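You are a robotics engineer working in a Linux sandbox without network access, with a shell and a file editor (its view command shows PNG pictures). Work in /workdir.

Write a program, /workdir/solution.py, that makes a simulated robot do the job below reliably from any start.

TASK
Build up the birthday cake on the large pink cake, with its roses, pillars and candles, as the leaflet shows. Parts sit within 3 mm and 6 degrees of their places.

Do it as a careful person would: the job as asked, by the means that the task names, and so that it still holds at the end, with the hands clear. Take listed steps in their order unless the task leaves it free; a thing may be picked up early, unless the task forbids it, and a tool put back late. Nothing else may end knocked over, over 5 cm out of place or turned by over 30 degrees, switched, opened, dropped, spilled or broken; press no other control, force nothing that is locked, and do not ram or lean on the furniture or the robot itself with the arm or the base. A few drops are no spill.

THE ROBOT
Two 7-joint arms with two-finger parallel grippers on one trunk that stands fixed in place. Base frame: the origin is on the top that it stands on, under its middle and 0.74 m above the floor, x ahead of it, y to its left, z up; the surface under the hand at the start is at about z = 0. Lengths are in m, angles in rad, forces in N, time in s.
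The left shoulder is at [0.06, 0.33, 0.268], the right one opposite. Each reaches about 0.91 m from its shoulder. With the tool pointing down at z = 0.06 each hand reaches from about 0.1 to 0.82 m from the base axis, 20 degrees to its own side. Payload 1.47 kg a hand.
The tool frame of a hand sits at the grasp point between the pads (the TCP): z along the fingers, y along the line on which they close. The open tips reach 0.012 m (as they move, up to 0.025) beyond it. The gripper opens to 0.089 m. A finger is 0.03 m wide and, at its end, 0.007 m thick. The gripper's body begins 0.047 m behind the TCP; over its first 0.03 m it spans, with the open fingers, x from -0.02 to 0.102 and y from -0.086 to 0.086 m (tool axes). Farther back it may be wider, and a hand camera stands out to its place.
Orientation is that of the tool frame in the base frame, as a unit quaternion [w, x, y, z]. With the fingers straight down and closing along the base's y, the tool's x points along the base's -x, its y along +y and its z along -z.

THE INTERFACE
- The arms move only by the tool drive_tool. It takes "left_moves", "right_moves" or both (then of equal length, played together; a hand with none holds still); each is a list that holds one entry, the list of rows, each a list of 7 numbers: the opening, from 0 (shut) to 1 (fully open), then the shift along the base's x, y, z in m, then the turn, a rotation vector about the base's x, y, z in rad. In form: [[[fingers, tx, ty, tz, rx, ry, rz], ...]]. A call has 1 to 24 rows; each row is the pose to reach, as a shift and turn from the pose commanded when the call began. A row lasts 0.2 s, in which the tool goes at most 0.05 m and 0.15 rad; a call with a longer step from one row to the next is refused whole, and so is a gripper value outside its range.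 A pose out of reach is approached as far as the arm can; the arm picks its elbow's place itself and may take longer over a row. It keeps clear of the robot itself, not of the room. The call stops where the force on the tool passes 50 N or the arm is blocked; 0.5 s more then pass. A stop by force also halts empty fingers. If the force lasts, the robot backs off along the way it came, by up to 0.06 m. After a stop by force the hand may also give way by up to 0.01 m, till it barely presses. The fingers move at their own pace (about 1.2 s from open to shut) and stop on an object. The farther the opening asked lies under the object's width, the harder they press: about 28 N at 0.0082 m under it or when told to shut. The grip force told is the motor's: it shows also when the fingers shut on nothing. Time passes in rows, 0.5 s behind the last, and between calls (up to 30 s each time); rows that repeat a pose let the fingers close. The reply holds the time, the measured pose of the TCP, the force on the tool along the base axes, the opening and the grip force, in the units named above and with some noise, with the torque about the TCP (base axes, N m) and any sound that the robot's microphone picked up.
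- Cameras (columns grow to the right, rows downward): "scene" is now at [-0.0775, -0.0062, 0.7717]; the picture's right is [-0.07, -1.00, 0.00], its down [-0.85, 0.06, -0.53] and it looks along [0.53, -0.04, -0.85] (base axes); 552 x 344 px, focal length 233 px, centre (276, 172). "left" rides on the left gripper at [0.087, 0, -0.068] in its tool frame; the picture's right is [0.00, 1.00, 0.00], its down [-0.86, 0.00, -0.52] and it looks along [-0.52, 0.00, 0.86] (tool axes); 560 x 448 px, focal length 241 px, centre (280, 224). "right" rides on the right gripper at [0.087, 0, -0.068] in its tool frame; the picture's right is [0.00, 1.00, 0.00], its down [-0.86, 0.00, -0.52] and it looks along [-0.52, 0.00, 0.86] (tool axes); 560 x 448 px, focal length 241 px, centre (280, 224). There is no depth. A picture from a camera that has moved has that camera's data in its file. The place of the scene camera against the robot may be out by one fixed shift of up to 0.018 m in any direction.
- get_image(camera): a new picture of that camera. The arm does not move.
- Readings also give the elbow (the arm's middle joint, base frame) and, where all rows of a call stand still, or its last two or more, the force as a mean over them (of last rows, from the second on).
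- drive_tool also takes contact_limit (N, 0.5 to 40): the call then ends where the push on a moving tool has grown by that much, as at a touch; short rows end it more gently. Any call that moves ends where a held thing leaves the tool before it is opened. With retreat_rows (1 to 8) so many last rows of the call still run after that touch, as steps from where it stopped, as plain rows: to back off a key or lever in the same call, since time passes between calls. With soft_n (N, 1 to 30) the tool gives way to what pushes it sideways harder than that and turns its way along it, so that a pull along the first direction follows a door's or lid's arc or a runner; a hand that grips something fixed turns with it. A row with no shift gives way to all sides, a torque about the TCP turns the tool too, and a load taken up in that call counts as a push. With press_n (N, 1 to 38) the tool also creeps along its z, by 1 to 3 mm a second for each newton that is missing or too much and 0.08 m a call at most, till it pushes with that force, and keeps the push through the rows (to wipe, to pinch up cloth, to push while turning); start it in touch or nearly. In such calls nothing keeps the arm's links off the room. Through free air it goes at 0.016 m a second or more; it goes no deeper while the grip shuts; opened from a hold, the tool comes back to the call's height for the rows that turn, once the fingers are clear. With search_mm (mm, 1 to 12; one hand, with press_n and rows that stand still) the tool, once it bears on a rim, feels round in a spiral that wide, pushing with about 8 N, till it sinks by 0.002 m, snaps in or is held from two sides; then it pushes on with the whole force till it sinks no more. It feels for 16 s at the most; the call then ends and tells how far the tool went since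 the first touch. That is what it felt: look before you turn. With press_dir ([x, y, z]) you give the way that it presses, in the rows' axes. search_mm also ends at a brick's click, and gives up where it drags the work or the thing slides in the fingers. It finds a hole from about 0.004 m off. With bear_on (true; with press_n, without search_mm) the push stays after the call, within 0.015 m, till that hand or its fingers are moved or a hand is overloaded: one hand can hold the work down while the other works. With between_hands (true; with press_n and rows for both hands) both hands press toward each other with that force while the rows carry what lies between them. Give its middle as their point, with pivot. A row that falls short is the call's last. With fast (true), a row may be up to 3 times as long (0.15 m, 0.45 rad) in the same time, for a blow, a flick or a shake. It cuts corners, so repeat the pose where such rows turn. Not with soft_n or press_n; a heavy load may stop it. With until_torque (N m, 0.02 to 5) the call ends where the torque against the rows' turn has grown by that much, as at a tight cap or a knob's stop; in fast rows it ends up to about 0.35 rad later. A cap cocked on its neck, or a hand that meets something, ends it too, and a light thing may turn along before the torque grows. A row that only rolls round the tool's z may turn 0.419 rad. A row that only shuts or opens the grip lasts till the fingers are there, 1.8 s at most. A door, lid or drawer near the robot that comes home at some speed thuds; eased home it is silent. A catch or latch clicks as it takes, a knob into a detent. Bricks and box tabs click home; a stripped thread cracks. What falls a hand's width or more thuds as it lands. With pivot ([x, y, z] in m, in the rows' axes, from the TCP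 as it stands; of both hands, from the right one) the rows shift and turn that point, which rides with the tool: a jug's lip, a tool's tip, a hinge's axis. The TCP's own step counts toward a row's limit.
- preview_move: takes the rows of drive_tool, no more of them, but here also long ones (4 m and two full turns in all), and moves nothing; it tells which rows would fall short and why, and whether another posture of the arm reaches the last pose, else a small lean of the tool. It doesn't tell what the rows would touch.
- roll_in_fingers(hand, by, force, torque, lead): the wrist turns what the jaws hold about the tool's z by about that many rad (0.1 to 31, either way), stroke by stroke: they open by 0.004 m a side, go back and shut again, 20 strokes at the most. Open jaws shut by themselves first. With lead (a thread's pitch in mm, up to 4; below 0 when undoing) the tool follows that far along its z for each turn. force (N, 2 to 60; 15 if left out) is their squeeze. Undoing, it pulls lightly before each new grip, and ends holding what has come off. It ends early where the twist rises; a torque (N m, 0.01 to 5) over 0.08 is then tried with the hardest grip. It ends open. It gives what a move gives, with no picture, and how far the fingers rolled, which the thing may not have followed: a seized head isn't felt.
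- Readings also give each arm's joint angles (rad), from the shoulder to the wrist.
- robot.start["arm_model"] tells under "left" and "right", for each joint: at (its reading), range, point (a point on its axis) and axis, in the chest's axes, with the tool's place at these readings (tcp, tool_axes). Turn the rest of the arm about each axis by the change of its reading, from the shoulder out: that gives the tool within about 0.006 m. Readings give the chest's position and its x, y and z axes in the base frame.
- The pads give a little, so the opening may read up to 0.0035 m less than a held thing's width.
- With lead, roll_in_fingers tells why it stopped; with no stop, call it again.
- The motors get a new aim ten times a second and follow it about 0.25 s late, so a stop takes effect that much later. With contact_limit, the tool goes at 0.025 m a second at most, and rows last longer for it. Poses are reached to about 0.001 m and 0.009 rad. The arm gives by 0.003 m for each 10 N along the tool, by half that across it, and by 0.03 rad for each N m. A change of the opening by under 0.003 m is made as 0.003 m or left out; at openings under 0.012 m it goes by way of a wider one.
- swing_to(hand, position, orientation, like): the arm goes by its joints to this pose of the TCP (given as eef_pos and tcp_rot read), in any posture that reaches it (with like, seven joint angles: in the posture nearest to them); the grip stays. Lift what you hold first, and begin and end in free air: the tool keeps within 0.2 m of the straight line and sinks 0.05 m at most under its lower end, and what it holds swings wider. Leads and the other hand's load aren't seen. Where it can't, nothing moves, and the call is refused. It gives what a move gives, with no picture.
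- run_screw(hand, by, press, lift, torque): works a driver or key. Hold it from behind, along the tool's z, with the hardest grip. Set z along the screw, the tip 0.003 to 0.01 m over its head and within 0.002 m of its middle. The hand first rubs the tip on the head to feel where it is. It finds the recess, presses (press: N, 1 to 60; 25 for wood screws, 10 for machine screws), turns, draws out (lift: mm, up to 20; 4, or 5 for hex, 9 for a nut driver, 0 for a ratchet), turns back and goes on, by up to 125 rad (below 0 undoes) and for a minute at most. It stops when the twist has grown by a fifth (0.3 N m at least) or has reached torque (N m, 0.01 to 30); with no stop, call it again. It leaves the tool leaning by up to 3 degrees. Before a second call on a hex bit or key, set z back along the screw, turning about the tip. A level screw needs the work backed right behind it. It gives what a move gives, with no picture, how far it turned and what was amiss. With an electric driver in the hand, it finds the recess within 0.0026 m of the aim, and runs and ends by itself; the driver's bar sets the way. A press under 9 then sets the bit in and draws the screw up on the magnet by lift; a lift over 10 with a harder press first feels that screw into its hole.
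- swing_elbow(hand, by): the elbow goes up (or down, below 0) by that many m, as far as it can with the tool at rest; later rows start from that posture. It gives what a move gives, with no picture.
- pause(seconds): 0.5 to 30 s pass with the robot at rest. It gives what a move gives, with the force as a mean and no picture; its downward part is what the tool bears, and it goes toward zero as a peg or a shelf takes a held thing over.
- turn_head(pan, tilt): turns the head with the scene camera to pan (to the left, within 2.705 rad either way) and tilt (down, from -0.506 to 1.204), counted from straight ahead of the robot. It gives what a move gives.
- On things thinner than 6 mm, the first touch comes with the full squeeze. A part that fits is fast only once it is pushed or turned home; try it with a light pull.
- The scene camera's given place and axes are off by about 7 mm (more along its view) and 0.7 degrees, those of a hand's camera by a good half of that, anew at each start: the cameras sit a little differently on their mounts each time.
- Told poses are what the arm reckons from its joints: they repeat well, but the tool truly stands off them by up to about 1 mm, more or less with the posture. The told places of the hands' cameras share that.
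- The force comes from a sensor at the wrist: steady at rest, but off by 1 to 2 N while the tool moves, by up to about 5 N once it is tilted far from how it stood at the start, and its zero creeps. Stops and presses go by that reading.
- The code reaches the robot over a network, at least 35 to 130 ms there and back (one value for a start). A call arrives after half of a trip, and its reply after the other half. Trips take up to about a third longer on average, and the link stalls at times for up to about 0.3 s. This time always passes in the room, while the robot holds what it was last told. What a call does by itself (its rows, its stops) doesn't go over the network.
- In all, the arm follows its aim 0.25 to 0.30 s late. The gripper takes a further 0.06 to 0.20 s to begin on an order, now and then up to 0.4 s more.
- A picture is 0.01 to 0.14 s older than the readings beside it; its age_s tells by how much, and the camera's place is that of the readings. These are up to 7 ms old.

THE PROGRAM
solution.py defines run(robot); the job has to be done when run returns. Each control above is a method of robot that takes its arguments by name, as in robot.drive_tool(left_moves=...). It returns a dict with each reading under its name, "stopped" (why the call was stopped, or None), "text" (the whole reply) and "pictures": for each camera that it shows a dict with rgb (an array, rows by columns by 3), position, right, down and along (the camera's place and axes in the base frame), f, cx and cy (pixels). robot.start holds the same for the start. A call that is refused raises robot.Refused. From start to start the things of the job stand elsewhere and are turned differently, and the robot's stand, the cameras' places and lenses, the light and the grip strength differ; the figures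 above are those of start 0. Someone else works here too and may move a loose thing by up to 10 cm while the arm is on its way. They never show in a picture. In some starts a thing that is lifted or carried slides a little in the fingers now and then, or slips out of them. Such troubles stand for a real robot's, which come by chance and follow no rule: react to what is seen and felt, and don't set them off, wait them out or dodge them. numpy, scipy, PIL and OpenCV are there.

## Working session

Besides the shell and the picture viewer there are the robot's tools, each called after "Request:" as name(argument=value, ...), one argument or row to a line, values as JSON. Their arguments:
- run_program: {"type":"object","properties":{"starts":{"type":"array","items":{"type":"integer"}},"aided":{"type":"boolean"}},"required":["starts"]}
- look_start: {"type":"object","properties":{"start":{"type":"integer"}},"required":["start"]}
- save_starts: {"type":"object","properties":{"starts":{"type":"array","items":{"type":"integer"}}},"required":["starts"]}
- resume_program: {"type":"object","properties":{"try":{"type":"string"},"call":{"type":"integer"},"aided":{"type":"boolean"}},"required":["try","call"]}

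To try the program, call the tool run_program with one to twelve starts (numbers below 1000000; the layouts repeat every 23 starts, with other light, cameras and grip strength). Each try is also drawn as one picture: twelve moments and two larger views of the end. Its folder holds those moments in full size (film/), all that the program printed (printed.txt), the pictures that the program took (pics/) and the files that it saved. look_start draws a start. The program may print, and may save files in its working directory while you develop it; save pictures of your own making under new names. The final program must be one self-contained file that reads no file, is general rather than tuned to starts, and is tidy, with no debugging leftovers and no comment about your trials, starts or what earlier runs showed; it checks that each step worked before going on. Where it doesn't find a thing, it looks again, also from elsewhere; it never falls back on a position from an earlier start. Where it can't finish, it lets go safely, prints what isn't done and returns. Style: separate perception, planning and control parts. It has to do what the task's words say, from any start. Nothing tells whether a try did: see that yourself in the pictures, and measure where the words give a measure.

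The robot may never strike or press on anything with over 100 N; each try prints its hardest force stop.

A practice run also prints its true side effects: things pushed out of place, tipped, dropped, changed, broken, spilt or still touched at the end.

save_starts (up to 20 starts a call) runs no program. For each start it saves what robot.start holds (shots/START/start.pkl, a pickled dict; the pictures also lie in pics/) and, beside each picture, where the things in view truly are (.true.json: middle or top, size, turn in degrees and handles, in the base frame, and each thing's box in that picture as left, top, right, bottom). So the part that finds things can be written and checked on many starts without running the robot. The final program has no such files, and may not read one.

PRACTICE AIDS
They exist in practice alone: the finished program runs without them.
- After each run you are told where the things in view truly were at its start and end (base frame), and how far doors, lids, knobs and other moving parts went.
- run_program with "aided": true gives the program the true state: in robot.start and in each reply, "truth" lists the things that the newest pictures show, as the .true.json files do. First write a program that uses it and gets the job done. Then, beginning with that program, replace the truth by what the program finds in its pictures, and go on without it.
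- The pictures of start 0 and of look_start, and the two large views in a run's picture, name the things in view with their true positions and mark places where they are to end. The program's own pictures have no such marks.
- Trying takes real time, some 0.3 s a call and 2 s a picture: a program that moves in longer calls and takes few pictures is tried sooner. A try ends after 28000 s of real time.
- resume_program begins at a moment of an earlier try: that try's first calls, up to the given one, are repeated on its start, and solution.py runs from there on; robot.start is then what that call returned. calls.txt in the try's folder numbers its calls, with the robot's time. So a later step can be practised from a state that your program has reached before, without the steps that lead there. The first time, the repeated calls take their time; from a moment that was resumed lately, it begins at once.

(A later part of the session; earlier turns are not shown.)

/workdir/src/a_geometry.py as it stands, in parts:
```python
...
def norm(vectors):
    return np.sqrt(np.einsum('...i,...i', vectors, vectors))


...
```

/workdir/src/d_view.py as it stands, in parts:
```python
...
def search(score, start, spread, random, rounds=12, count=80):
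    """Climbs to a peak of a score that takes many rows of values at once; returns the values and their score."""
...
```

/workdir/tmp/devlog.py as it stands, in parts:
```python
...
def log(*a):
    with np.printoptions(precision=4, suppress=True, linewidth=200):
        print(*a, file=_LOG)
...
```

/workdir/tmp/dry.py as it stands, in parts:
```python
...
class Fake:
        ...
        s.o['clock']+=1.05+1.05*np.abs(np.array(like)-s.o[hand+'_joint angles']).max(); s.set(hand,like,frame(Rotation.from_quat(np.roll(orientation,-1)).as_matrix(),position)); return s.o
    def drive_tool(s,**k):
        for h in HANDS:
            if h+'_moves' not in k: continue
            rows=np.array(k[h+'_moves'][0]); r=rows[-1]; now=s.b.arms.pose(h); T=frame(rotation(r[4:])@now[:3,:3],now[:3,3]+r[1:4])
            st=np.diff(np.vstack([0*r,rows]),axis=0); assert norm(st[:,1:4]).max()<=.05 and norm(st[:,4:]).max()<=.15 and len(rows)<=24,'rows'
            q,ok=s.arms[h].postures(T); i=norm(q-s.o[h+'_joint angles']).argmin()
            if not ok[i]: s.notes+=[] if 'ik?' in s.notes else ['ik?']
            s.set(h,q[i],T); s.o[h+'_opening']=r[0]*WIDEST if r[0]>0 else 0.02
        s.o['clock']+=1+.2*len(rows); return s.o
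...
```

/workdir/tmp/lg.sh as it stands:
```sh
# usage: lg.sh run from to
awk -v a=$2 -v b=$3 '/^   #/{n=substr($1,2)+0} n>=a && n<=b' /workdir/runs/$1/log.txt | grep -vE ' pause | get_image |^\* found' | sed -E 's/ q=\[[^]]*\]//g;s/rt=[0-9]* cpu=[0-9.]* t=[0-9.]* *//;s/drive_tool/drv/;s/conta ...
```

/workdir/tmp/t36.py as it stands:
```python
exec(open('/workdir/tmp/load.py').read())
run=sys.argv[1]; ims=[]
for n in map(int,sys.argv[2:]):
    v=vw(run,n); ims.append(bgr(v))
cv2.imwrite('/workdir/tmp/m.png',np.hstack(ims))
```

Request:
resume_program(
  try="028_start63",
  call=523,
  aided=true,
)

```text
start 63: the program ran to its end; ended at 831 s after 33 calls; force stops 0; side effects: cake top is still touched; picture: runs/029_start63/film.png
truly, at the start (base frame, m): large pink cake middle [0.465, -0.033, 0.049], turned 136.0 degrees; spiked cake pillar middle [0.685, -0.357, 0.021], turned -1.0 degrees; spiked cake pillar middle [0.653, -0.301, 0.021], turned 58.0 degrees; spiked cake pillar middle [0.689, -0.258, 0.021], turned -136.0 degrees; spiked cake pillar middle [0.626, -0.268, 0.021], turned 88.0 degrees; red sugar rose middle [0.659, -0.409, 0.029], turned 71.0 degrees; yellow sugar rose middle [0.587, -0.34, 0.029], turned -159.0 degrees; red sugar rose middle [0.658, -0.005, 0.019], turned 109.0 degrees; yellow sugar rose middle [0.66, -0.073, 0.029], turned 53.0 degrees; red sugar rose middle [0.747, -0.313, 0.029], turned -111.0 degrees; yellow sugar rose middle [0.503, -0.219, 0.029], turned -70.0 degrees; separator plate middle [0.602, -0.165, 0.03], turned 136.0 degrees; small white cake middle [0.215, 0.125, 0.066], turned 136.0 degrees; gold candle holder middle [0.328, 0.093, 0.027], turned 61.0 degrees; blue twist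 candle middle [0.39, 0.199, 0.039], turned 136.0 degrees; gold candle holder middle [0.271, -0.066, 0.017], turned 92.0 degrees
truly, at the end (base frame, m): large pink cake middle [0.465, -0.033, 0.049], turned 136.0 degrees; spiked cake pillar middle [0.426, -0.034, 0.101], turned 54.0 degrees; red sugar rose middle [0.411, 0.018, 0.086], turned -8.0 degrees; yellow sugar rose middle [0.393, -0.054, 0.086], turned -75.0 degrees; separator plate middle [0.465, -0.034, 0.148], turned -135.0 degrees; small white cake middle [0.214, 0.124, 0.078], turned 135.0 degrees; gold candle holder middle [0.328, 0.093, 0.027], turned 61.0 degrees; gold candle holder middle [0.255, 0.226, 0.027], turned 142.0 degrees; slate grey cake board middle [0.465, -0.033, 0.023], turned 136.0 degrees
([0.214, 0.124, 0.078], 1, 135.0, {})
([0.214, 0.124, 0.078], 1, 135.0, {})
```

```bash
cd /workdir; grep -vE ' pause | get_image |^\* found|swing_to' runs/029_start63/log.txt | sed -E 's/ q=\[[^]]*\]//g;s/rt=[0-9]* cpu=[0-9.]* //;s/drive_tool/drv/;s/ +/ /g' | cut -c1-330 | tail -21; python3 tmp/t36.py 029_start63 $(ls runs/029_start63 | grep view | sed 's/view//;s/.pkl//' | sort -n | tail -4)
```

```text
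* cradle ['l b-24 t24 w86 c3.3', 'r b-36 t36 w86 c3.1']
 #536 drv t=800.7 left n=1 d=[0. 0. 0.] p=[0.2371, 0.1189, 0.2142] F=[-0.35, -1.67, 0.77] w=0.0858
* T ([0.215, 0.125, 0.066], 0, 136.0, {})
 #537 drv t=802.5 right n=1 d=[0. 0. 0.] p=[0.4775, -0.1819, 0.2283] F=[0.16, -1.9, -0.15] w=0.0858
* T ([0.215, 0.125, 0.066], 0, 136.0, {})
 #543 drv t=816.3 contact_limit=5 left n=6 d=[ -6.6 -10.3 -26.9] p=[0.2614, 0.1949, 0.0535] F=[0.39, -0.9, 0.33] w=0.0858 right n=6 d=[ 1.3 17.5 -24.6] p=[0.2087, 0.0353, 0.0516] F=[-0.34, -0.33, 0.57] w=0.0858
* T ([0.215, 0.125, 0.066], 0, 136.0, {})
 #544 drv t=819.1 contact_limit=5 left n=11 d=[ -5.2 -8.4 -22.8] p=[0.2559, 0.1862, 0.0308] F=[-0.08, -1.15, 0.36] w=0.0858 right n=11 d=[ 1.1 15.1 -19.6] p=[0.2099, 0.0508, 0.0321] F=[-0.85, -0.37, 0.74] w=0.0858
* T ([0.215, 0.125, 0.066], 0, 136.0, {})
* weight -1.09 [-0.08 -1.24 0.35] [-0.87 -0.3 0.74]
 #546 drv t=823.2 contact_limit=14 left n=12 d=[-3.9 -8.8 -0.2] p=[0.2535, 0.1784, 0.0305] F=[1.96, 4.66, 0.17] w=0.0866 right n=12 d=[ 2.4 9.3 -0.2] p=[0.2105, 0.0579, 0.0306] F=[-2.29, -6.57, 0.24] w=0.0866
* T ([0.214, 0.124, 0.066], 1, 135.0, {})
 #549 drv t=825.6 left n=8 d=[-0. 0. 14.] p=[0.2528, 0.178, 0.044] F=[1.6, 1.7, -1.3] w=0.0866 right n=8 d=[ 0. -0. 14.] p=[0.2113, 0.0584, 0.0445] F=[-2.3, -3.1, -1.1] w=0.0866
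* T ([0.215, 0.124, 0.078], 1, 135.0, {})
* weight 3.45 [ 1.4 1.56 -1.33] [-2.16 -2.96 -1.03] at [0.215 0.125 0.079] err [0.4 1.1 1.2] tilt 0/1
* MOVED small white cake [0.215 0.125 0.066] [0.215 0.124 0.078] 1 None
* weight 3.45 [ 1.36 1.4 -1.34] [-2.1 -2.87 -1.02] at [0.215 0.125 0.079] err [0.4 1.1 1.3] tilt 0/1
* weight 3.43 [ 1.35 1.34 -1.33] [-2.07 -2.79 -1.01] at [0.215 0.125 0.079] err [0.5 1.1 1.3] tilt 0/1
* weight 3.43 [ 1.32 1.31 -1.35] [-2.04 -2.74 -0.99] at [0.216 0.125 0.079] err [1.5 1.1 1.3] tilt 0/1
* weight 3.45 [ 1.29 1.29 -1.36] [-2.04 -2.74 -1. ] at [0.216 0.125 0.079] err [1.5 1.1 1.3] tilt 0/1
[{'name': 'small white cake', 'centre': [0.214, 0.124, 0.078], 'size': [0.144, 0.144, 0.055], 'yaw': 135.0, 'tilt': 1, 'foot_top_z': [0.05, 0.107]}]
```

View /workdir/tmp/m.png

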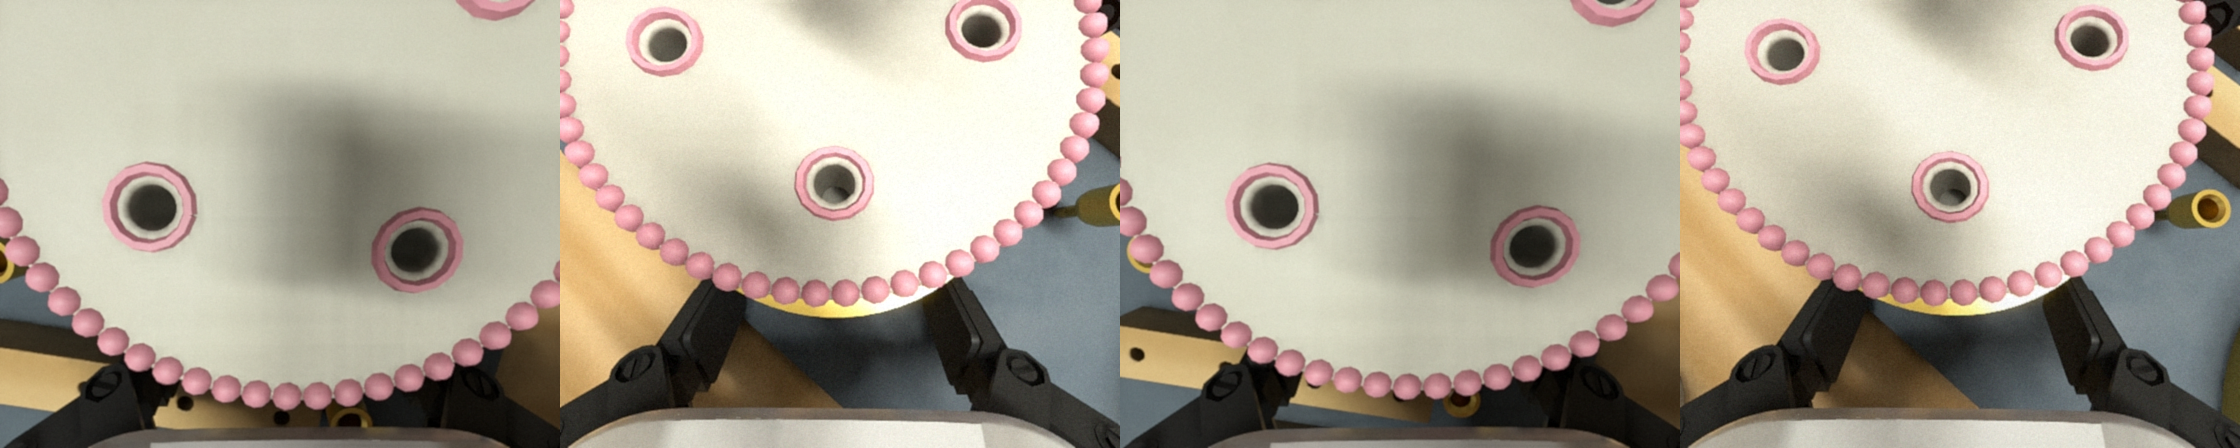

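```bash
cd /workdir && cat > tmp/t86.py <<'E'
import glob,re,numpy as np
n=0
for p in sorted(glob.glob('runs/02[0128]*/log.txt')):
    out=[];call=0
    for l in open(p):
        if l.startswith('   #'): call=int(l.split()[0][1:])
        if l.startswith('* plan'): name=l.split()[2]
        if l.startswith('* held'):
            n+=1
            m=re.search(r'moved \[([^\]]*)\] ([\d.]+)',l); d=np.array(m.group(1).split(),float); a=float(m.group(2))
            if np.linalg.norm(d)>3.5 or a>6: out.append(f'{name}@{call} {np.round(d).astype(int)} {a:.0f}')
        if 'left the tool' in l: out.append(f'LEFT@{call}({name})')
    if out: print(p[5:-8].replace('_start',' '),'; '.join(out)[:230])
print(n)
E
python3 tmp/t86.py
```

```text
020 10 LEFT@75(red); LEFT@75(red); pillar@395 [0 0 0] 11
020 15 holder@648 [2 3 2] 7
020 2 LEFT@645(plate); LEFT@645(plate); LEFT@669(plate)
020 9 candle@828 [ 3 -1  1] 3
021 18 LEFT@587(candle); LEFT@622(candle)
022 29 candle@739 [5 2 1] 4
022 30 holder@679 [-1  1  0] 8
022 32 holder@622 [1 3 0] 6
022 34 LEFT@324(pillar); LEFT@324(pillar); pillar@396 [ 1 -5  0] 2
022 35 candle@789 [0 4 0] 5
022 36 yellow@83 [-2  2 -1] 16
028 53 LEFT@491(plate); candle@813 [ 4 -2 -1] 5
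028 57 holder@588 [-1 -4  2] 6; holder@649 [ 1 -2  0] 8
028 64 candle@822 [4 0 1] 6; candle@905 [ 0  2 -4] 1
674
```

```bash
cd /workdir && sed -n 1,56p src/d_view.py; sed -n 84,140p src/d_view.py; grep -h '^\* cradle' runs/02[028]*/log.txt | grep -oE ' b-?[0-9]+' | sort | uniq -c; grep -n "^import\|^from" src/a_geometry.py; grep -n "def search" -A16 src/a_geometry.py
```

```text
# ======================================================================================
# Perception: pictures
# ======================================================================================

def ramp(values, start, end):
    """0 at `start`, 1 at `end`, and linear between them."""
    return np.clip((values - start) / (end - start), 0, 1)


def sample(image, pixels, outside=0.0):
    """The image, read between its pixels at the given (column, row) places."""
    flat = np.asarray(pixels, np.float32).reshape(-1, 2)
    count, width = len(flat), 1024
    flat = np.pad(flat, ((0, -count % width), (0, 0))).reshape(-1, width, 2)
    values = cv2.remap(image, flat, None, cv2.INTER_LINEAR, borderValue=(outside,) * 4)
    return values.reshape((-1,) + image.shape[2:])[:count].reshape(pixels.shape[:-1] + image.shape[2:])


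def tints_of(rgb):
    """An image of log brightness, and of red and blue against green as log ratios."""
    logs = np.log(cv2.GaussianBlur(rgb.astype(np.float32), (0, 0), 0.6) + 4)
    return np.dstack([logs[..., 1], logs[..., 0] - logs[..., 1], logs[..., 2] - logs[..., 1]])


class View:
    """One picture with the pose of its camera: x to the right, y down and z along the view."""

    def __init__(self, picture, hand=None):
        self.hand, self.rgb, self.robot = hand, np.asarray(picture['rgb']), []
        self.tints, self.focal = tints_of(self.rgb), float(picture['f'])
        self.middle = np.array([picture['cx'], picture['cy']]) - 0.5
        self.size = np.array(self.rgb.shape[1::-1])
        axes = np.array([picture[key] for key in ('right', 'down', 'along')], float).T
        self.pose = frame(rotation(rotation_vector(axes)), picture['position'])

    @property
    def eye(self):
        return self.pose[:3, 3]

    def project(self, points):
        """Pixels (column, row) of points; those behind the camera fall far outside."""
        local = (points - self.eye) @ self.pose[:3, :3]
        ahead = local[..., 2:]
        return np.where(ahead > 0.01, self.middle + self.focal * local[..., :2] / np.maximum(ahead, 0.01), -1e4)

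    def rays(self, pixels):
        flat = (pixels - self.middle) / self.focal
        return unit(np.concatenate([flat, np.ones_like(flat[..., :1])], -1) @ self.pose[:3, :3].T)

    def shows(self, pixels, margin=0):
        return ((pixels >= margin) & (pixels <= self.size - 1 - margin)).all(-1)

    def depth_of(self, solids):
        """How far each pixel sees before it meets one of the solids, erring on the near side."""
        columns, rows = (np.arange(0.5, size, 2) for size in self.size)
        rays = self.rays(np.stack(np.meshgrid(columns, rows), -1))
        return other

    def sees(self, points, slack=3 * MM):
        """Whether points lie in the picture with nothing known before them."""
        pixels = self.project(points)
        column, row = np.moveaxis(np.clip(np.round(pixels), 0, self.size - 1).astype(int), -1, 0)
        return self.shows(pixels, 2) & (self.screen[row, column] > norm(points - self.eye) - slack)


def likeness(colour, tints):
    """How much tints (..., 3) look like a named colour, from 0 to 1."""
    light, red, blue = np.moveaxis(tints, -1, 0)
    return {
        'red': lambda: ramp(red, 0.55, 0.9) * ramp(blue, -0.7, -0.3),
        'yellow': lambda: ramp(blue, -0.65, -1.05) * ramp(red, 0.6, 0.42),
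        'gold': lambda: ramp(red + blue, -0.25, -0.42) * ramp(blue, -0.3, -0.5),
        'shiny': lambda: np.maximum(likeness('gold', tints), ramp(light, 5.4, 5.5)),
        'blue': lambda: ramp(blue - red, 0.12, 0.3),
        'white': lambda: ramp(blue, -0.33, -0.22) * ramp(red + blue, 0.1, 0) * ramp(light + 2 * (red - blue), 4.8, 5.3),
        'pink': lambda: ramp(red, 0.04, 0.1) * ramp(blue, -0.13, -0.05) * ramp(light, 4.4, 4.8),
        'grey': lambda: ramp(red - blue, 0.16, 0.06) * ramp(red, 0.09, 0.04) * ramp(np.abs(light - 4.3), 1.2, 0.8),
        'ivory': lambda: (ramp(light + 6 * (red - blue), 4.6, 5.2) * ramp(red - blue + 0.15 * light, 1.28, 1.15)
                          * ramp(light, 3.6, 4.1) * ramp(red + blue, 0.25, 0.12)),
        'pale': lambda: ramp(light, 3.7, 4.1) * ramp(red, 0.75, 0.5) * ramp(blue, -0.6, -0.35) * ramp(blue - red, 0.12, 0.04),
        'wood': lambda: ramp(red - blue, 0.3, 0.45) * ramp(red, 0.06, 0.14) * ramp(blue, -0.15, -0.25),
    }[colour]()


def contrast(tints, others, half=0.35):
    """How clearly two colours differ, from 0 to 1; a difference of `half` gives 0.5."""
    difference = norm((tints - others) * np.array([1, 2, 2], np.float32))
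    return difference / (difference + half)


def pooled(views, images, points, doubt=0.3):
    """The mean of the images at the points, over the views that see them; unseen points get 0."""
    total, count = 0, doubt
    for view, image in zip(views, images):
        seen = view.sees(points)
        total, count = total + seen * sample(image, view.project(points)), count + seen
    return total / count


def search(score, start, spread, random, rounds=12, count=80):
    """Climbs to a peak of a score that takes many rows of values at once; returns the values and their score."""
    middle, scatter, weights = np.array(start, float), np.diag(spread), np.log(count // 5 + 0.5) - np.log1p(range(count // 5))
    weights /= weights.sum()
    for _ in range(rounds):
        steps = random.normal(size=(count // 2, len(middle))) @ scatter.T
        steps = np.vstack([steps, -steps])
        best = steps[np.argsort(-score(middle + steps))[:len(weights)]]
        middle = middle + weights @ best
        scatter = np.linalg.cholesky(0.25 * scatter @ scatter.T + 0.75 * (best.T * weights) @ best + 1e-18 * np.eye(len(middle)))
    return middle, score(middle[None])[0]


      2  b-24
     28  b-30
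     10  b-36
      2  b24
     28  b30
7:import collections
8:import contextlib
9:import copy
10:import functools
11:import itertools
13:import cv2
14:import numpy as np
15:from scipy import ndimage, optimize
16:from scipy.spatial.transform import Rotation
```

```bash
cd /workdir; ls; wc -l src/*.py; cat tmp/build.sh; cat src/t_bear.py
```

```text
__pycache__
pics
runs
shots
solution.py
src
start0
tmp
   205 src/a_geometry.py
   135 src/b_robot.py
   261 src/c_world.py
   139 src/d_view.py
    72 src/e_scene.py
   108 src/f_cakes.py
   188 src/g_parts.py
   117 src/h_marks.py
   201 src/m_plan.py
   277 src/n_grasp.py
    83 src/o_cradle.py
   212 src/r_motion.py
   331 src/s_scout.py
    99 src/t_bear.py
   356 src/u_job.py
     9 src/z_run.py
  2793 total
#!/bin/bash
# usage: build.sh [extra files]  -> solution.py
cd /workdir; cat src/[a-x]_*.py "$@" > solution.py; python3 -m py_compile solution.py && wc -l solution.py
# ======================================================================================
# Control: the small cake
# ======================================================================================

LEAST_WEIGHT = 1.7


class Bearer:
    """Carries the small cake on the fingers of both hands, which touch nothing but its board."""

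    def __init__(self, arms, cake, plan):
        self.arms, self.cake, self.way, self.moves = arms, cake, plan.way, plan.moves
        self.holds, self.tare = {}, 0.0

    def mount(self):
        """Brings the cake onto the spike, or else back to where it stood; tells whether it got there.

        The cake slowly creeps in the fingers, so it is carried briskly.
        """
        self.approach()
        self.slip_under()
        lifted, aloft = raised(self.way[:1], [14 * MM, (self.way[-2] - self.way[0])[2, 3]])[0]
        self.carry(lifted, 2 * MM)
        home = self.way[0]
        if self.weight() > LEAST_WEIGHT:
            self.carry(aloft)
            self.carry(self.way[-2])
            if self.thread():
                home = self.way[-1]
            else:
                for pose in (self.way[-2], aloft, lifted):
                    self.carry(pose)
        self.set_down(home)
        return home[2, 3] > lifted[2, 3]

    def pose(self):
        """Where the hands bear the cake."""
        return blend(*(self.arms.pose(hand) @ hold for hand, hold in self.holds.items()), 0.5)

    def weight(self):
        self.arms.rest()
        return -sum(self.arms.force(hand)[2] for hand in HANDS) - self.tare

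    def carry(self, goal, pace=20 * MM, **options):
        for _ in range(4):
            if not (self.arms.bear(self.pose(), goal, pace, **options) and self.arms.was_false_alarm()):
                return

    def bring_to(self, height, pace, **options):
        self.carry(shifted(self.pose(), UP * (height - self.pose()[2, 3])), pace, **options)

    def approach(self):
        """Takes both hands to their places beside the cake."""
        for move in self.moves:
            self.arms.grip(move.hand, move.opening)
        for first, second in (self.moves[::-1], self.moves):
            self.arms.go(first.hand, first.tool, first.joints[0])
            with contextlib.suppress(NoWay):
                return self.arms.go(second.hand, second.tool, second.joints[0], may_shift_other=False)
        raise NoWay('no free way for both arms')

    def slip_under(self):
        """Slides the fingers down beside the cake's board, and then in under its rim."""
        tools = {move.hand: self.cake.pose @ inverse(move.hold) for move in self.moves}
        clear = {hand: outward(tool, self.cake.pose, RIM_SLACK) for hand, tool in tools.items()}
        for back, pace in ((25 * MM, 10 * MM), (0, 3 * MM)):
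            if self.arms.slide_all({hand: drawn_back(tool, back) for hand, tool in clear.items()}, pace, 2, contact_limit=5):
                self.arms.slide_all({move.hand: move.tool for move in self.moves}, 10 * MM)
                raise Setback('the fingers met something on their way under the small cake')
        self.tare = self.weight()
        sides = {hand: unit((tool - self.cake.pose)[:3, 3] * [1, 1, 0]) for hand, tool in tools.items()}
        squeezed = {hand: shifted(tools[hand], SQUEEZE * unit(sides[OTHER[hand]] - sides[hand])) for hand in HANDS}
        self.arms.slide_all(squeezed, 1 * MM, 2, contact_limit=14)
        self.holds = {hand: inverse(self.arms.pose(hand)) @ self.cake.pose for hand in HANDS}

    def thread(self):
        """Lowers the cake over the spike's tip. If the tip takes its weight, it has missed, and it tries beside that."""
        home = self.way[-1]
        tip = home[2, 3] + SMALL_CAKE.entry
        for shift in [np.zeros(3), *(3.5 * MM * circle(6))]:
            self.carry(shifted(home, shift + UP * (SMALL_CAKE.entry + 7 * MM)), 6 * MM)
            full = self.weight()
            if full < LEAST_WEIGHT:
                break
            self.bring_to(tip - 6 * MM, 1.2 * MM, contact_limit=5)
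            if self.weight() > 0.35 * full:
                return True
            self.bring_to(tip + 7 * MM, 1.5 * MM)
        return False

    def set_down(self, home):
        """Lowers the cake till it stands, and draws the fingers out from under it."""
        self.bring_to(home[2, 3] - 1 * MM, 1 * MM, contact_limit=5)
        self.cake.place(home)
        clear = {move.hand: outward(self.pose() @ inverse(move.hold), home, RIM_SLACK + 1 * MM) for move in self.moves}
        self.arms.slide_all(clear, 1 * MM, 1)
        self.arms.slide_all({hand: drawn_back(tool, STAND_OFF) for hand, tool in clear.items()}, 8 * MM)
```

```bash
cd /workdir; cat src/o_cradle.py; cat src/z_run.py; cat tmp/r1.py; cat tmp/r2.py
```

```text
# ======================================================================================
# Planning: carrying the small cake
# ======================================================================================

SQUEEZE, RIM_SLACK, UNDER_RIM = 7 * MM, 3 * MM, 25.5 * MM
SIDES = 72
Cradle = collections.namedtuple('Cradle', 'cost way moves')
Cradle.__doc__ = """The poses through which the small cake is carried, and each hand's move for that."""


def cradle_holds():
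    """Ways to touch the cake's board with two open fingers that slant under its rim: holds, openings and costs."""
    lean, opening, flip = grid(np.radians([24, 30, 36, 42]), np.array([55, 72, 86]) * MM, [0, np.pi]).T
    axes = about(1, np.pi + lean)
    beyond = (UNDER_RIM - 2 * PAD_HALF_WIDTH * np.sin(lean)) / np.cos(lean)
    rim = np.c_[np.sqrt(SMALL_CAKE.radius ** 2 - opening ** 2 / 4), 0 * lean, 0 * lean - SMALL_CAKE.length]
    origins = rim - axes[..., 0] * PAD_HALF_WIDTH - axes[..., 2] * (finger_reach(opening) - beyond)[:, None]
    tools = frame(axes @ about(2, flip), origins)
    return inverse(tools) @ upright((0, 0, 0)), opening, 40 * (lean - np.radians(30)) ** 2 + 0.3 * (opening < 0.07)


def widest_gap(openings, askew):
    """The widest angle between the four fingers round the rim, with the hands that far from being opposite."""
    return np.pi + abs(askew) - np.arcsin(np.array(openings) / 2 / SMALL_CAKE.radius).sum()


def outward(tools, cakes, distance):
    """The tool poses, moved level and away from the cake's axis."""
    return shifted(tools, unit((tools - cakes)[..., :3, 3] * [1, 1, 0]) * distance)


def way_between(start, goal):
    """The small cake's poses from its stand, up, across and down onto the spike."""
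    height = goal[2, 3] + SMALL_CAKE.entry + UNDER_RIM + 12 * MM
    shares = np.r_[np.zeros(4), np.linspace(0, 1, 7), 1]
    origins = start[:3, 3] + np.outer(shares, (goal - start)[:3, 3])
    origins[:-1, 2] = np.r_[np.linspace(start[2, 3], height, 5), np.full(6, height)]
    turn = wrap(azimuth_of(goal[:3, 0]) - azimuth_of(start[:3, 0]))
    return upright(origins, azimuth_of(start[:3, 0]) + shares * turn)


def bearers(handling, hand, small, way, sides, ignore):
    """For each side of the cake (a turn about its axis), the moves in which the hand can bear it along the way."""
    holds, openings, costs = cradle_holds()
    number, side = grid(range(len(holds)), range(len(sides))).T
    holds = holds[number] @ sides[side]
    tools = way @ inverse(holds)[:, None]
    clear = [outward(tools[:, end], way[end], RIM_SLACK) for end in (0, -1)]
    paths = np.concatenate([backed(clear[0], [STAND_OFF, 0]), tools[:, 1:], backed(clear[1], [0, STAND_OFF])], 1)
    reached = np.unique(handling.planner.tracks(hand, paths)[0])
    moves = collections.defaultdict(list)
    for i, joints, extra in zip(*handling.rate(hand, paths[reached], openings[number[reached]], ignore)):
        i = reached[i]
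        room = handling.planner.clearance(hand, joints, hand_balls(WIDEST)[-1:], None, ignore).min()
        if room > 0:
            cost = costs[number[i]] + extra + 2 * ramp(room, 20 * MM, 0) + handling.planner.random.normal(0, handling.whim)
            moves[side[i]].append(Move(cost, hand, holds[i], openings[number[i]], paths[i, 0], joints))
    return moves


def plan_cradle(handling, small, seat, ignore=()):
    """The cheapest way for both hands to carry the small cake to its seat, with its holes over the pillars; or None."""
    planner, plans = handling.planner, []
    for goal in seat.pose @ spins(4):
        way = way_between(small.pose, goal)
        turn = abs(wrap(azimuth_of(goal[:3, 0]) - azimuth_of(small.pose[:3, 0])))
        if turn < 1.7:
            left, right = (bearers(handling, hand, small, way, spins(SIDES), [small, *ignore]) for hand in HANDS)
            for (side, lefts), (facing, rights) in itertools.product(left.items(), right.items()):
                askew = wrap(2 * np.pi * (side - facing) / SIDES + np.pi)
                for a, b in itertools.product(lefts, rights) if abs(askew) < 0.9 else ():
                    gap = widest_gap([a.opening, b.opening], askew)
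                    if gap < np.radians(156):
                        cost = a.cost + b.cost + 0.5 * turn + 4 * ramp(gap, np.radians(115), np.radians(156)) ** 2
                        plans.append(Cradle(cost + askew ** 2, way, (a, b)))
    for plan in sorted(plans, key=lambda plan: plan.cost)[:400]:
        balls = [[planner.occupied(move.hand, joints, hand_balls(move.opening)) for joints in move.joints[1::3]]
                 for move in plan.moves]
        if all(planner.apart(a[None, :, :3], a[:, 3], b) > ROUTE_GAP for a, b in zip(*balls)):
            return plan
    return None


def run(robot):
    builder = Builder(robot)
    try:
        builder.build()
    except Exception as error:
        print(f'Stopped: {error}.')
    builder.finish()
    undone = builder.undone()
    print('Not in place: ' + ', '.join(undone) + '.' if undone else 'The cake is built.')
def run(robot):
    b=begin(robot,globals().get('RESUME'))
    try: b.build()
    except Exception: log(traceback.format_exc()); print(traceback.format_exc()[-300:])
    save_state(b,'end'); b.finish(); print(b.undone()); log('* NOTE','DONE' if not b.undone() else 'UNDONE')
def tr():
    t=[x for x in G['robot'].truth or [] if 'small white' in x['name']]
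    return t and (t[0]['centre'],t[0].get('tilt'),t[0].get('yaw'),{k:v for k,v in t[0].items() if k in('axis','up','quat','axes')})
def run(robot):
    b=begin(robot,RESUME); sc=b.scout; seat=sc.seats[3][0]
    hook(Arms,'drive',after=lambda r,*a,**k:log('* T',tr()))
    sc.check_spike(seat); sc.locate(sc.small,20*MM)
    plan=plan_cradle(b.handling,sc.small,seat); dump('plan.pkl',(plan.way,[tuple(m) for m in plan.moves],sc.small.pose))
    B=Bearer(b.arms,sc.small,plan); B.approach(); B.slip_under()
    for h in HANDS: b.arms.rested=True; b.arms.picture(h)
    B.carry(shifted(B.way[0],UP*14*MM),2*MM); B.weight()
    for h in HANDS: b.arms.picture(h)
    print(tr())
    for _ in range(4): B.weight()
    print(tr()); log([x for x in G['robot'].truth if 'small white' in x['name']])
```

```bash
cd /workdir; cp tmp/final_v1.py solution.py; cat src/a_geometry.py src/b_robot.py
```

```text
"""Builds the two-tier birthday cake that the leaflet shows.

The order is the leaflet's: roses, pillars, separator plate, small cake, holders, candles.
The file has five parts: geometry, models, perception, planning and control.
Lengths are in metres and angles in radians. A pose is a 4 x 4 matrix in the base frame.
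"""
import collections
import contextlib
import copy
import functools
import itertools

import cv2
import numpy as np
from scipy import ndimage, optimize
from scipy.spatial.transform import Rotation

# ======================================================================================
# Geometry
# ======================================================================================

MM = 0.001
UP = np.array([0.0, 0.0, 1.0])


def norm(vectors):
    return np.sqrt(np.einsum('...i,...i', vectors, vectors))


def unit(vectors):
    vectors = np.asarray(vectors, float)
    return vectors / np.maximum(norm(vectors), 1e-12)[..., None]


def wrap(angle, period=2 * np.pi):
    return (angle + period / 2) % period - period / 2


def direction(azimuth, elevation=0.0):
    azimuth, elevation = np.broadcast_arrays(azimuth, elevation)
    level = np.cos(elevation)
    return np.stack([level * np.cos(azimuth), level * np.sin(azimuth), np.sin(elevation)], -1)


def azimuth_of(vectors):
    return np.arctan2(vectors[..., 1], vectors[..., 0])


def angle_between(a, b):
    return np.arccos(np.clip(np.sum(unit(a) * unit(b), -1), -1, 1))


def rotation(vectors):
    """Rotation matrices for rotation vectors of any batch shape."""
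    vectors = np.array(vectors, float)
    return Rotation.from_rotvec(vectors.reshape(-1, 3)).as_matrix().reshape(vectors.shape + (3,))


def about(axis, angles):
    """Rotation matrices about the x, y or z axis (0, 1 or 2)."""
    angles = np.asarray(angles, float)
    i, j = (axis + 1) % 3, (axis + 2) % 3
    matrix = np.zeros(angles.shape + (3, 3))
    matrix[..., axis, axis] = 1
    matrix[..., i, i] = matrix[..., j, j] = np.cos(angles)
    matrix[..., j, i] = np.sin(angles)
    matrix[..., i, j] = -matrix[..., j, i]
    return matrix


def rotation_vector(matrix):
    return Rotation.from_matrix(matrix).as_rotvec()


def axes_along(z, x_hint=(0.8, 0.6, 1e-3)):
    """Axes with the given z, and x as near to the hint as it can be."""
    z = unit(z)
    y = unit(np.cross(z, x_hint))
    return np.stack(np.broadcast_arrays(np.cross(y, z), y, z), -1)


def frame(axes=np.eye(3), origin=(0.0, 0.0, 0.0)):
    axes, origin = np.asarray(axes, float), np.asarray(origin, float)
    pose = np.zeros(np.broadcast_shapes(axes.shape[:-2], origin.shape[:-1]) + (4, 4))
    pose[..., :3, :3], pose[..., :3, 3], pose[..., 3, 3] = axes, origin, 1
    return pose


def inverse(pose):
    back = np.swapaxes(pose[..., :3, :3], -1, -2)
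    return frame(back, -(back @ pose[..., :3, 3:])[..., 0])


def shifted(pose, shift):
    return frame(pose[..., :3, :3], pose[..., :3, 3] + shift)


def blend(start, goal, shares):
    """Poses at these shares of the straight way between two poses."""
    shares = np.asarray(shares, float)[..., None]
    axes = rotation(shares * rotation_vector(goal[:3, :3] @ start[:3, :3].T)) @ start[:3, :3]
    return frame(axes, start[:3, 3] + shares * (goal - start)[:3, 3])


def steps_between(start, goal, pace, turn):
    """How many steps, of the given length and turn at most, lead from one pose to another."""
    angle = norm(rotation_vector(goal[:3, :3] @ start[:3, :3].T))
    return int(np.ceil(max(norm((goal - start)[:3, 3]) / pace, angle / turn, 1)))


def transform(pose, points):
    """Points (m, 3) as placed by each of the poses (..., 4, 4)."""
    return points @ np.swapaxes(pose[..., :3, :3], -1, -2) + pose[..., None, :3, 3]


def grid(*axes):
    """Every combination of the given values, one to a row."""
    return np.stack(np.meshgrid(*axes, indexing='ij'), -1).reshape(-1, len(axes))


def slab(origin, rays, half):
    """Where rays enter and leave the slab |x| <= half."""
    rays = np.where(np.abs(rays) < 1e-9, 1e-9, rays)
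    a, b = (-half - origin) / rays, (half - origin) / rays
    return np.minimum(a, b), np.maximum(a, b)


class Solid:
    """A convex body round the origin of its pose; `reach` is the radius that bounds it."""

    def __init__(self, pose, reach):
        self.pose, self.reach = pose, reach
        self.axes, self.centre = pose[:3, :3], pose[:3, 3]

    def distance(self, points):
        """Signed distance from the surface."""
        excess = self.excess(*np.tensordot(self.axes, points - self.centre, (0, -1)))
        outside = np.sqrt(sum(np.maximum(part, 0) ** 2 for part in excess))
        return outside + np.minimum(functools.reduce(np.maximum, excess), 0)

    def hit(self, origin, rays):
        """How far along each ray the body is met; infinite for a miss."""
        enter, leave = self.span((origin - self.centre) @ self.axes, rays @ self.axes)
        return np.where((enter < leave) & (enter > 0), enter, np.inf)


class Ball(Solid):
    def __init__(self, centre, radius):
        super().__init__(frame(origin=centre), radius)

    def excess(self, x, y, z):
        return [np.sqrt(x * x + y * y + z * z) - self.reach]

    def span(self, origin, rays):
        middle = -(rays @ origin)
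        half = np.sqrt(np.maximum(middle ** 2 - origin @ origin + self.reach ** 2, 0))
        return middle - half, middle + half


class Box(Solid):
    def __init__(self, pose, half):
        self.half = np.array(half, float)
        super().__init__(pose, norm(self.half))

    @classmethod
    def between(cls, a, b, half_x, half_y):
        """A bar from a to b whose first axis lies along x as far as it can."""
        a, b = np.array(a, float), np.array(b, float)
        pose = frame(axes_along(b - a, (1, 0, 0)), (a + b) / 2)
        return cls(pose, (half_x, half_y, norm(b - a) / 2 + min(half_x, half_y)))

    def moved(self, pose):
        return Box(pose @ self.pose, self.half)

    def excess(self, *local):
        return [np.abs(value) - half for value, half in zip(local, self.half)]

    def span(self, origin, rays):
        enter, leave = slab(origin, rays, self.half)
        return enter.max(-1), leave.min(-1)

    def balls(self):
        """Overlapping balls (x, y, z, radius) that fill the box but for its edges."""
        radius = self.half.min()
        spans = self.half - radius
        centres = grid(*(np.linspace(-s, s, 1 + int(np.ceil(1.25 * s / radius - 0.05))) for s in spans))
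        return np.c_[transform(self.pose, centres), np.full(len(centres), radius)]


class Cylinder(Solid):
    def __init__(self, start, axis, length, radius):
        self.half, self.radius = length / 2, radius
        super().__init__(frame(axes_along(axis), start + unit(axis) * self.half), np.hypot(self.half, radius))

    def excess(self, x, y, z):
        return [np.sqrt(x * x + y * y) - self.radius, np.abs(z) - self.half]

    def span(self, origin, rays):
        square = np.maximum(norm(rays[..., :2]) ** 2, 1e-12)
        middle = -(rays[..., :2] @ origin[:2]) / square
        half = np.sqrt(np.maximum(middle ** 2 - (origin[:2] @ origin[:2] - self.radius ** 2) / square, 0))
        enter, leave = slab(origin[2], rays[..., 2], self.half)
        return np.maximum(enter, middle - half), np.minimum(leave, middle + half)


# ======================================================================================
# Models: the robot
# ======================================================================================

HANDS = ('left', 'right')
OTHER = {'left': 'right', 'right': 'left'}
WIDEST = 89 * MM
PAD_HALF_WIDTH = 15 * MM
MOUNT = frame(np.array([[0, 1, 0], [-0.8558, 0, -0.5173], [-0.5173, 0, 0.8558]]).T, (0.087, 0, -0.068))
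HEAD_POST = [Cylinder(np.zeros(3), UP, 0.2, 0.06), Box(frame(origin=(0.02, 0, 0.13)), (0.09, 0.035, 0.07)),
             Cylinder(np.array([-0.05, 0, 0.15]), UP, 0.75, 0.075)]


def finger_reach(opening):
    """How far the finger tips stand beyond the tool's origin; they swing on 55 mm links."""
    sideways = 35.5 * MM - (WIDEST - opening) / 2
    return np.sqrt((55 * MM) ** 2 - sideways ** 2) - 30 * MM


def hand_boxes(opening):
    """The hand in the tool frame, as two lists of boxes: the fingers and the rest."""
    gap, tip = opening / 2 / MM, finger_reach(opening) / MM
    knuckle = np.array([46, -44]) + np.array([32, -21]) * opening / WIDEST

    def block(centre, half, axes=np.eye(3)):
        return Box(frame(axes, np.array(centre) * MM), np.array(half) * MM)

    def link(side, a, b, half_x, half_y):
        ends = [np.array([0, side * y, z]) * MM for y, z in (a, b)]
        return Box.between(*ends, half_x * MM, half_y * MM)

    fingers, rest = [], []
    for side in (-1, 1):
        fingers += [block((0, side * (gap + 3.5), tip - 19), (15, 3.5, 19)),
                    block((0, side * (gap + 8.5), tip - 27), (9, 4.5, 18))]
        rest += [link(side, (gap + 10, tip - 47), (20, -68), 15, 7),
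                 link(side, (gap + 13, tip - 45), knuckle, 9, 9),
                 link(side, knuckle, (35, -85), 9, 9),
                 block((0, side * 47, -165), (10, 10, 10))]
    rest += [block((-15, 0, -53), (6, 50, 6)), block((25, 0, -53), (6, 50, 6)),
             block((4.5, 0, -66), (27, 51, 19)), block((0, 0, -112), (37, 50, 37)),
             block((-44, 0, -100), (14, 17, 20)), block((0, 0, -225), (40, 40, 78)),
             block((95, 0, -82), (16, 16, 16), MOUNT[:3, :3]),
             Box.between(np.array([85, 0, -92]) * MM, np.array([38, 0, -124]) * MM, 7 * MM, 7 * MM)]
    return fingers, rest


@functools.lru_cache(64)
def hand_balls(opening):
    """The hand as balls (x, y, z, radius) in the tool frame; all but the fingers get some slack."""
    fingers, rest = hand_boxes(opening)
    corners = grid([-14 * MM, 14 * MM], np.outer([-1, 1], opening / 2 + np.array([1, 6]) * MM).ravel(),
                   [finger_reach(opening) - 1 * MM], [1 * MM])
    return np.vstack([corners] + [box.balls() for box in fingers] + [box.balls() + [0, 0, 0, 3 * MM] for box in rest])


class Arm:
    """Kinematics of one arm, from the model in the start reading."""

    LIMIT_MARGIN = np.array([0.3, 0.15, 0.3, 0.15, 0.35, 0.12, 0.4])
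    COLUMN = [(0, 0.11), (0.08, 0.07), (0.14, 0.07), (0.2, 0.07), (0.26, 0.075)]
    UPPER_ARM = [(0, 82), (0.17, 82), (0.35, 82), (0.35, 40), (0.35, 0), (0.6, 0)]
    BALL_RADII = np.array([56, 56, 56, 56, 56, 60, 60, 60, 60, 60, 85, 70, 62, 62, 70, 58, 58, 58]) * MM

    def __init__(self, start, hand):
        model = start['arm_model'][hand]
        chest = frame(np.array(start['chest axes']).T, start['chest position'])
        self.low, self.high = np.array(model['range']).T
        self.points = transform(chest, np.array(model['point']))
        self.axes = unit(np.array(model['axis']) @ chest[:3, :3].T)
        tool_axes = rotation(rotation_vector(np.array(model['tool_axes']).T))
        self.tool = chest @ frame(tool_axes, model['tcp'])
        self.tool, self.points, self.axes = (x[0] for x in self.forward(-np.array([model['at']])))
        self.shoulder = self.points[1]
        self.column = np.array([[*(self.shoulder - UP * drop), radius] for drop, radius in self.COLUMN])
        self.signs = np.sign(self.axes[range(7), [2, 1, 2, 1, 2, 1, 2]])

    def forward(self, joints):
        """Tool poses, and a point on and the direction of each joint's axis, for joints (n, 7)."""
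        turns = rotation(joints[:, :, None] * self.axes)
        axes, shift = np.tile(np.eye(3), (len(joints), 1, 1)), np.zeros((len(joints), 3))
        points, directions = [], []
        for j in range(7):
            points.append(axes @ self.points[j] + shift)
            directions.append(axes @ self.axes[j])
            axes = axes @ turns[:, j]
            shift = points[-1] - axes @ self.points[j]
        return frame(axes, shift) @ self.tool, np.stack(points, 1), np.stack(directions, 1)

    def postures(self, poses):
        """Elbow-up joints (..., 2, 7) for both wrist branches, and whether each is usable."""
        upper, fore, wrist = np.diff(self.points[[1, 3, 4, 6]], axis=0)
        motion = (poses @ inverse(self.tool))[..., None, :, :]
        turned = motion[..., :3, :3]
        flange = turned @ self.points[6] + motion[..., :3, 3] - self.shoulder
        branch = np.array([1.0, -1.0])
        centre = (flange - turned[..., 2] * wrist[2]) * np.ones((2, 1))
        for _ in range(9):
            span, swivel = norm(centre), azimuth_of(centre)
            slope = np.arctan2(norm(centre[..., :2]), centre[..., 2])
            spread = (upper @ upper - fore @ fore) / span
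            cosines = (span + spread) / 2 / norm(upper), (span - spread) / 2 / norm(fore)
            lean = slope - np.arccos(np.clip(cosines[0], -1, 1)) - np.arctan2(upper[0], upper[2])
            bend = slope + np.arccos(np.clip(cosines[1], -1, 1)) - np.arctan2(fore[0], fore[2])
            forearm = about(2, swivel) @ about(1, bend)
            rest = np.swapaxes(forearm, -1, -2) @ turned
            twist = np.arctan2(branch * rest[..., 1, 2], branch * rest[..., 0, 2])
            nod = branch * np.arccos(np.clip(rest[..., 2, 2], -1, 1))
            previous, centre = centre, flange - forearm @ about(2, twist) @ about(1, nod) @ wrist
        roll = np.arctan2(branch * rest[..., 2, 1], -branch * rest[..., 2, 0])
        joints = np.stack([swivel, lean, 0 * lean, bend - lean, twist, nod, roll], -1) * self.signs
        usable = (norm(centre - previous) < 2 * MM) & (np.maximum(*np.abs(cosines)) < 0.992)
        within = (joints > self.low + self.LIMIT_MARGIN) & (joints < self.high - self.LIMIT_MARGIN)
        return joints, usable & within.all(-1)

    def balls(self, joints, hand):
        """Centres (n, m, 3) and radii (m) of balls that cover the arm and the hand's balls."""
        tools, points, axes = self.forward(joints)
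        shoulder, upper_end, elbow, wrist, flange = (points[:, j] for j in (1, 2, 3, 4, 6))
        along = axes[:, 4] * np.sign(np.sum(axes[:, 4] * (wrist - elbow), -1))[:, None]
        inward, across = (-np.sign(self.shoulder[1]) * self.signs[j] * axes[:, j] for j in (1, 3))
        centres = [shoulder + (upper_end - shoulder) * share + inward * aside * MM for share, aside in self.UPPER_ARM]
        centres += [(centres[-1] + elbow + across * 0.05) / 2] + [elbow + across * aside for aside in (-0.05, 0, 0.05)]
        centres += [wrist - along * back for back in (0.33, 0.26, 0.19, 0.12, 0.05)]
        centres += [wrist - axes[:, 5] * 0.04, wrist + axes[:, 5] * 0.04, (2 * wrist + flange) / 3]
        centres = np.concatenate([np.stack(centres, 1), transform(tools, hand[:, :3])], 1)
        return centres, np.r_[self.BALL_RADII, hand[:, 3]]

    def solids(self, joints, tool, opening):
        """The arm and its hand as solids, to tell what they hide."""
        centres, radii = self.balls(joints[None], np.zeros((0, 4)))
        balls = np.vstack([self.column, np.c_[centres[0], radii]])
        return [Ball(ball[:3], ball[3]) for ball in balls] + [box.moved(tool) for box in sum(hand_boxes(opening), [])]
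```

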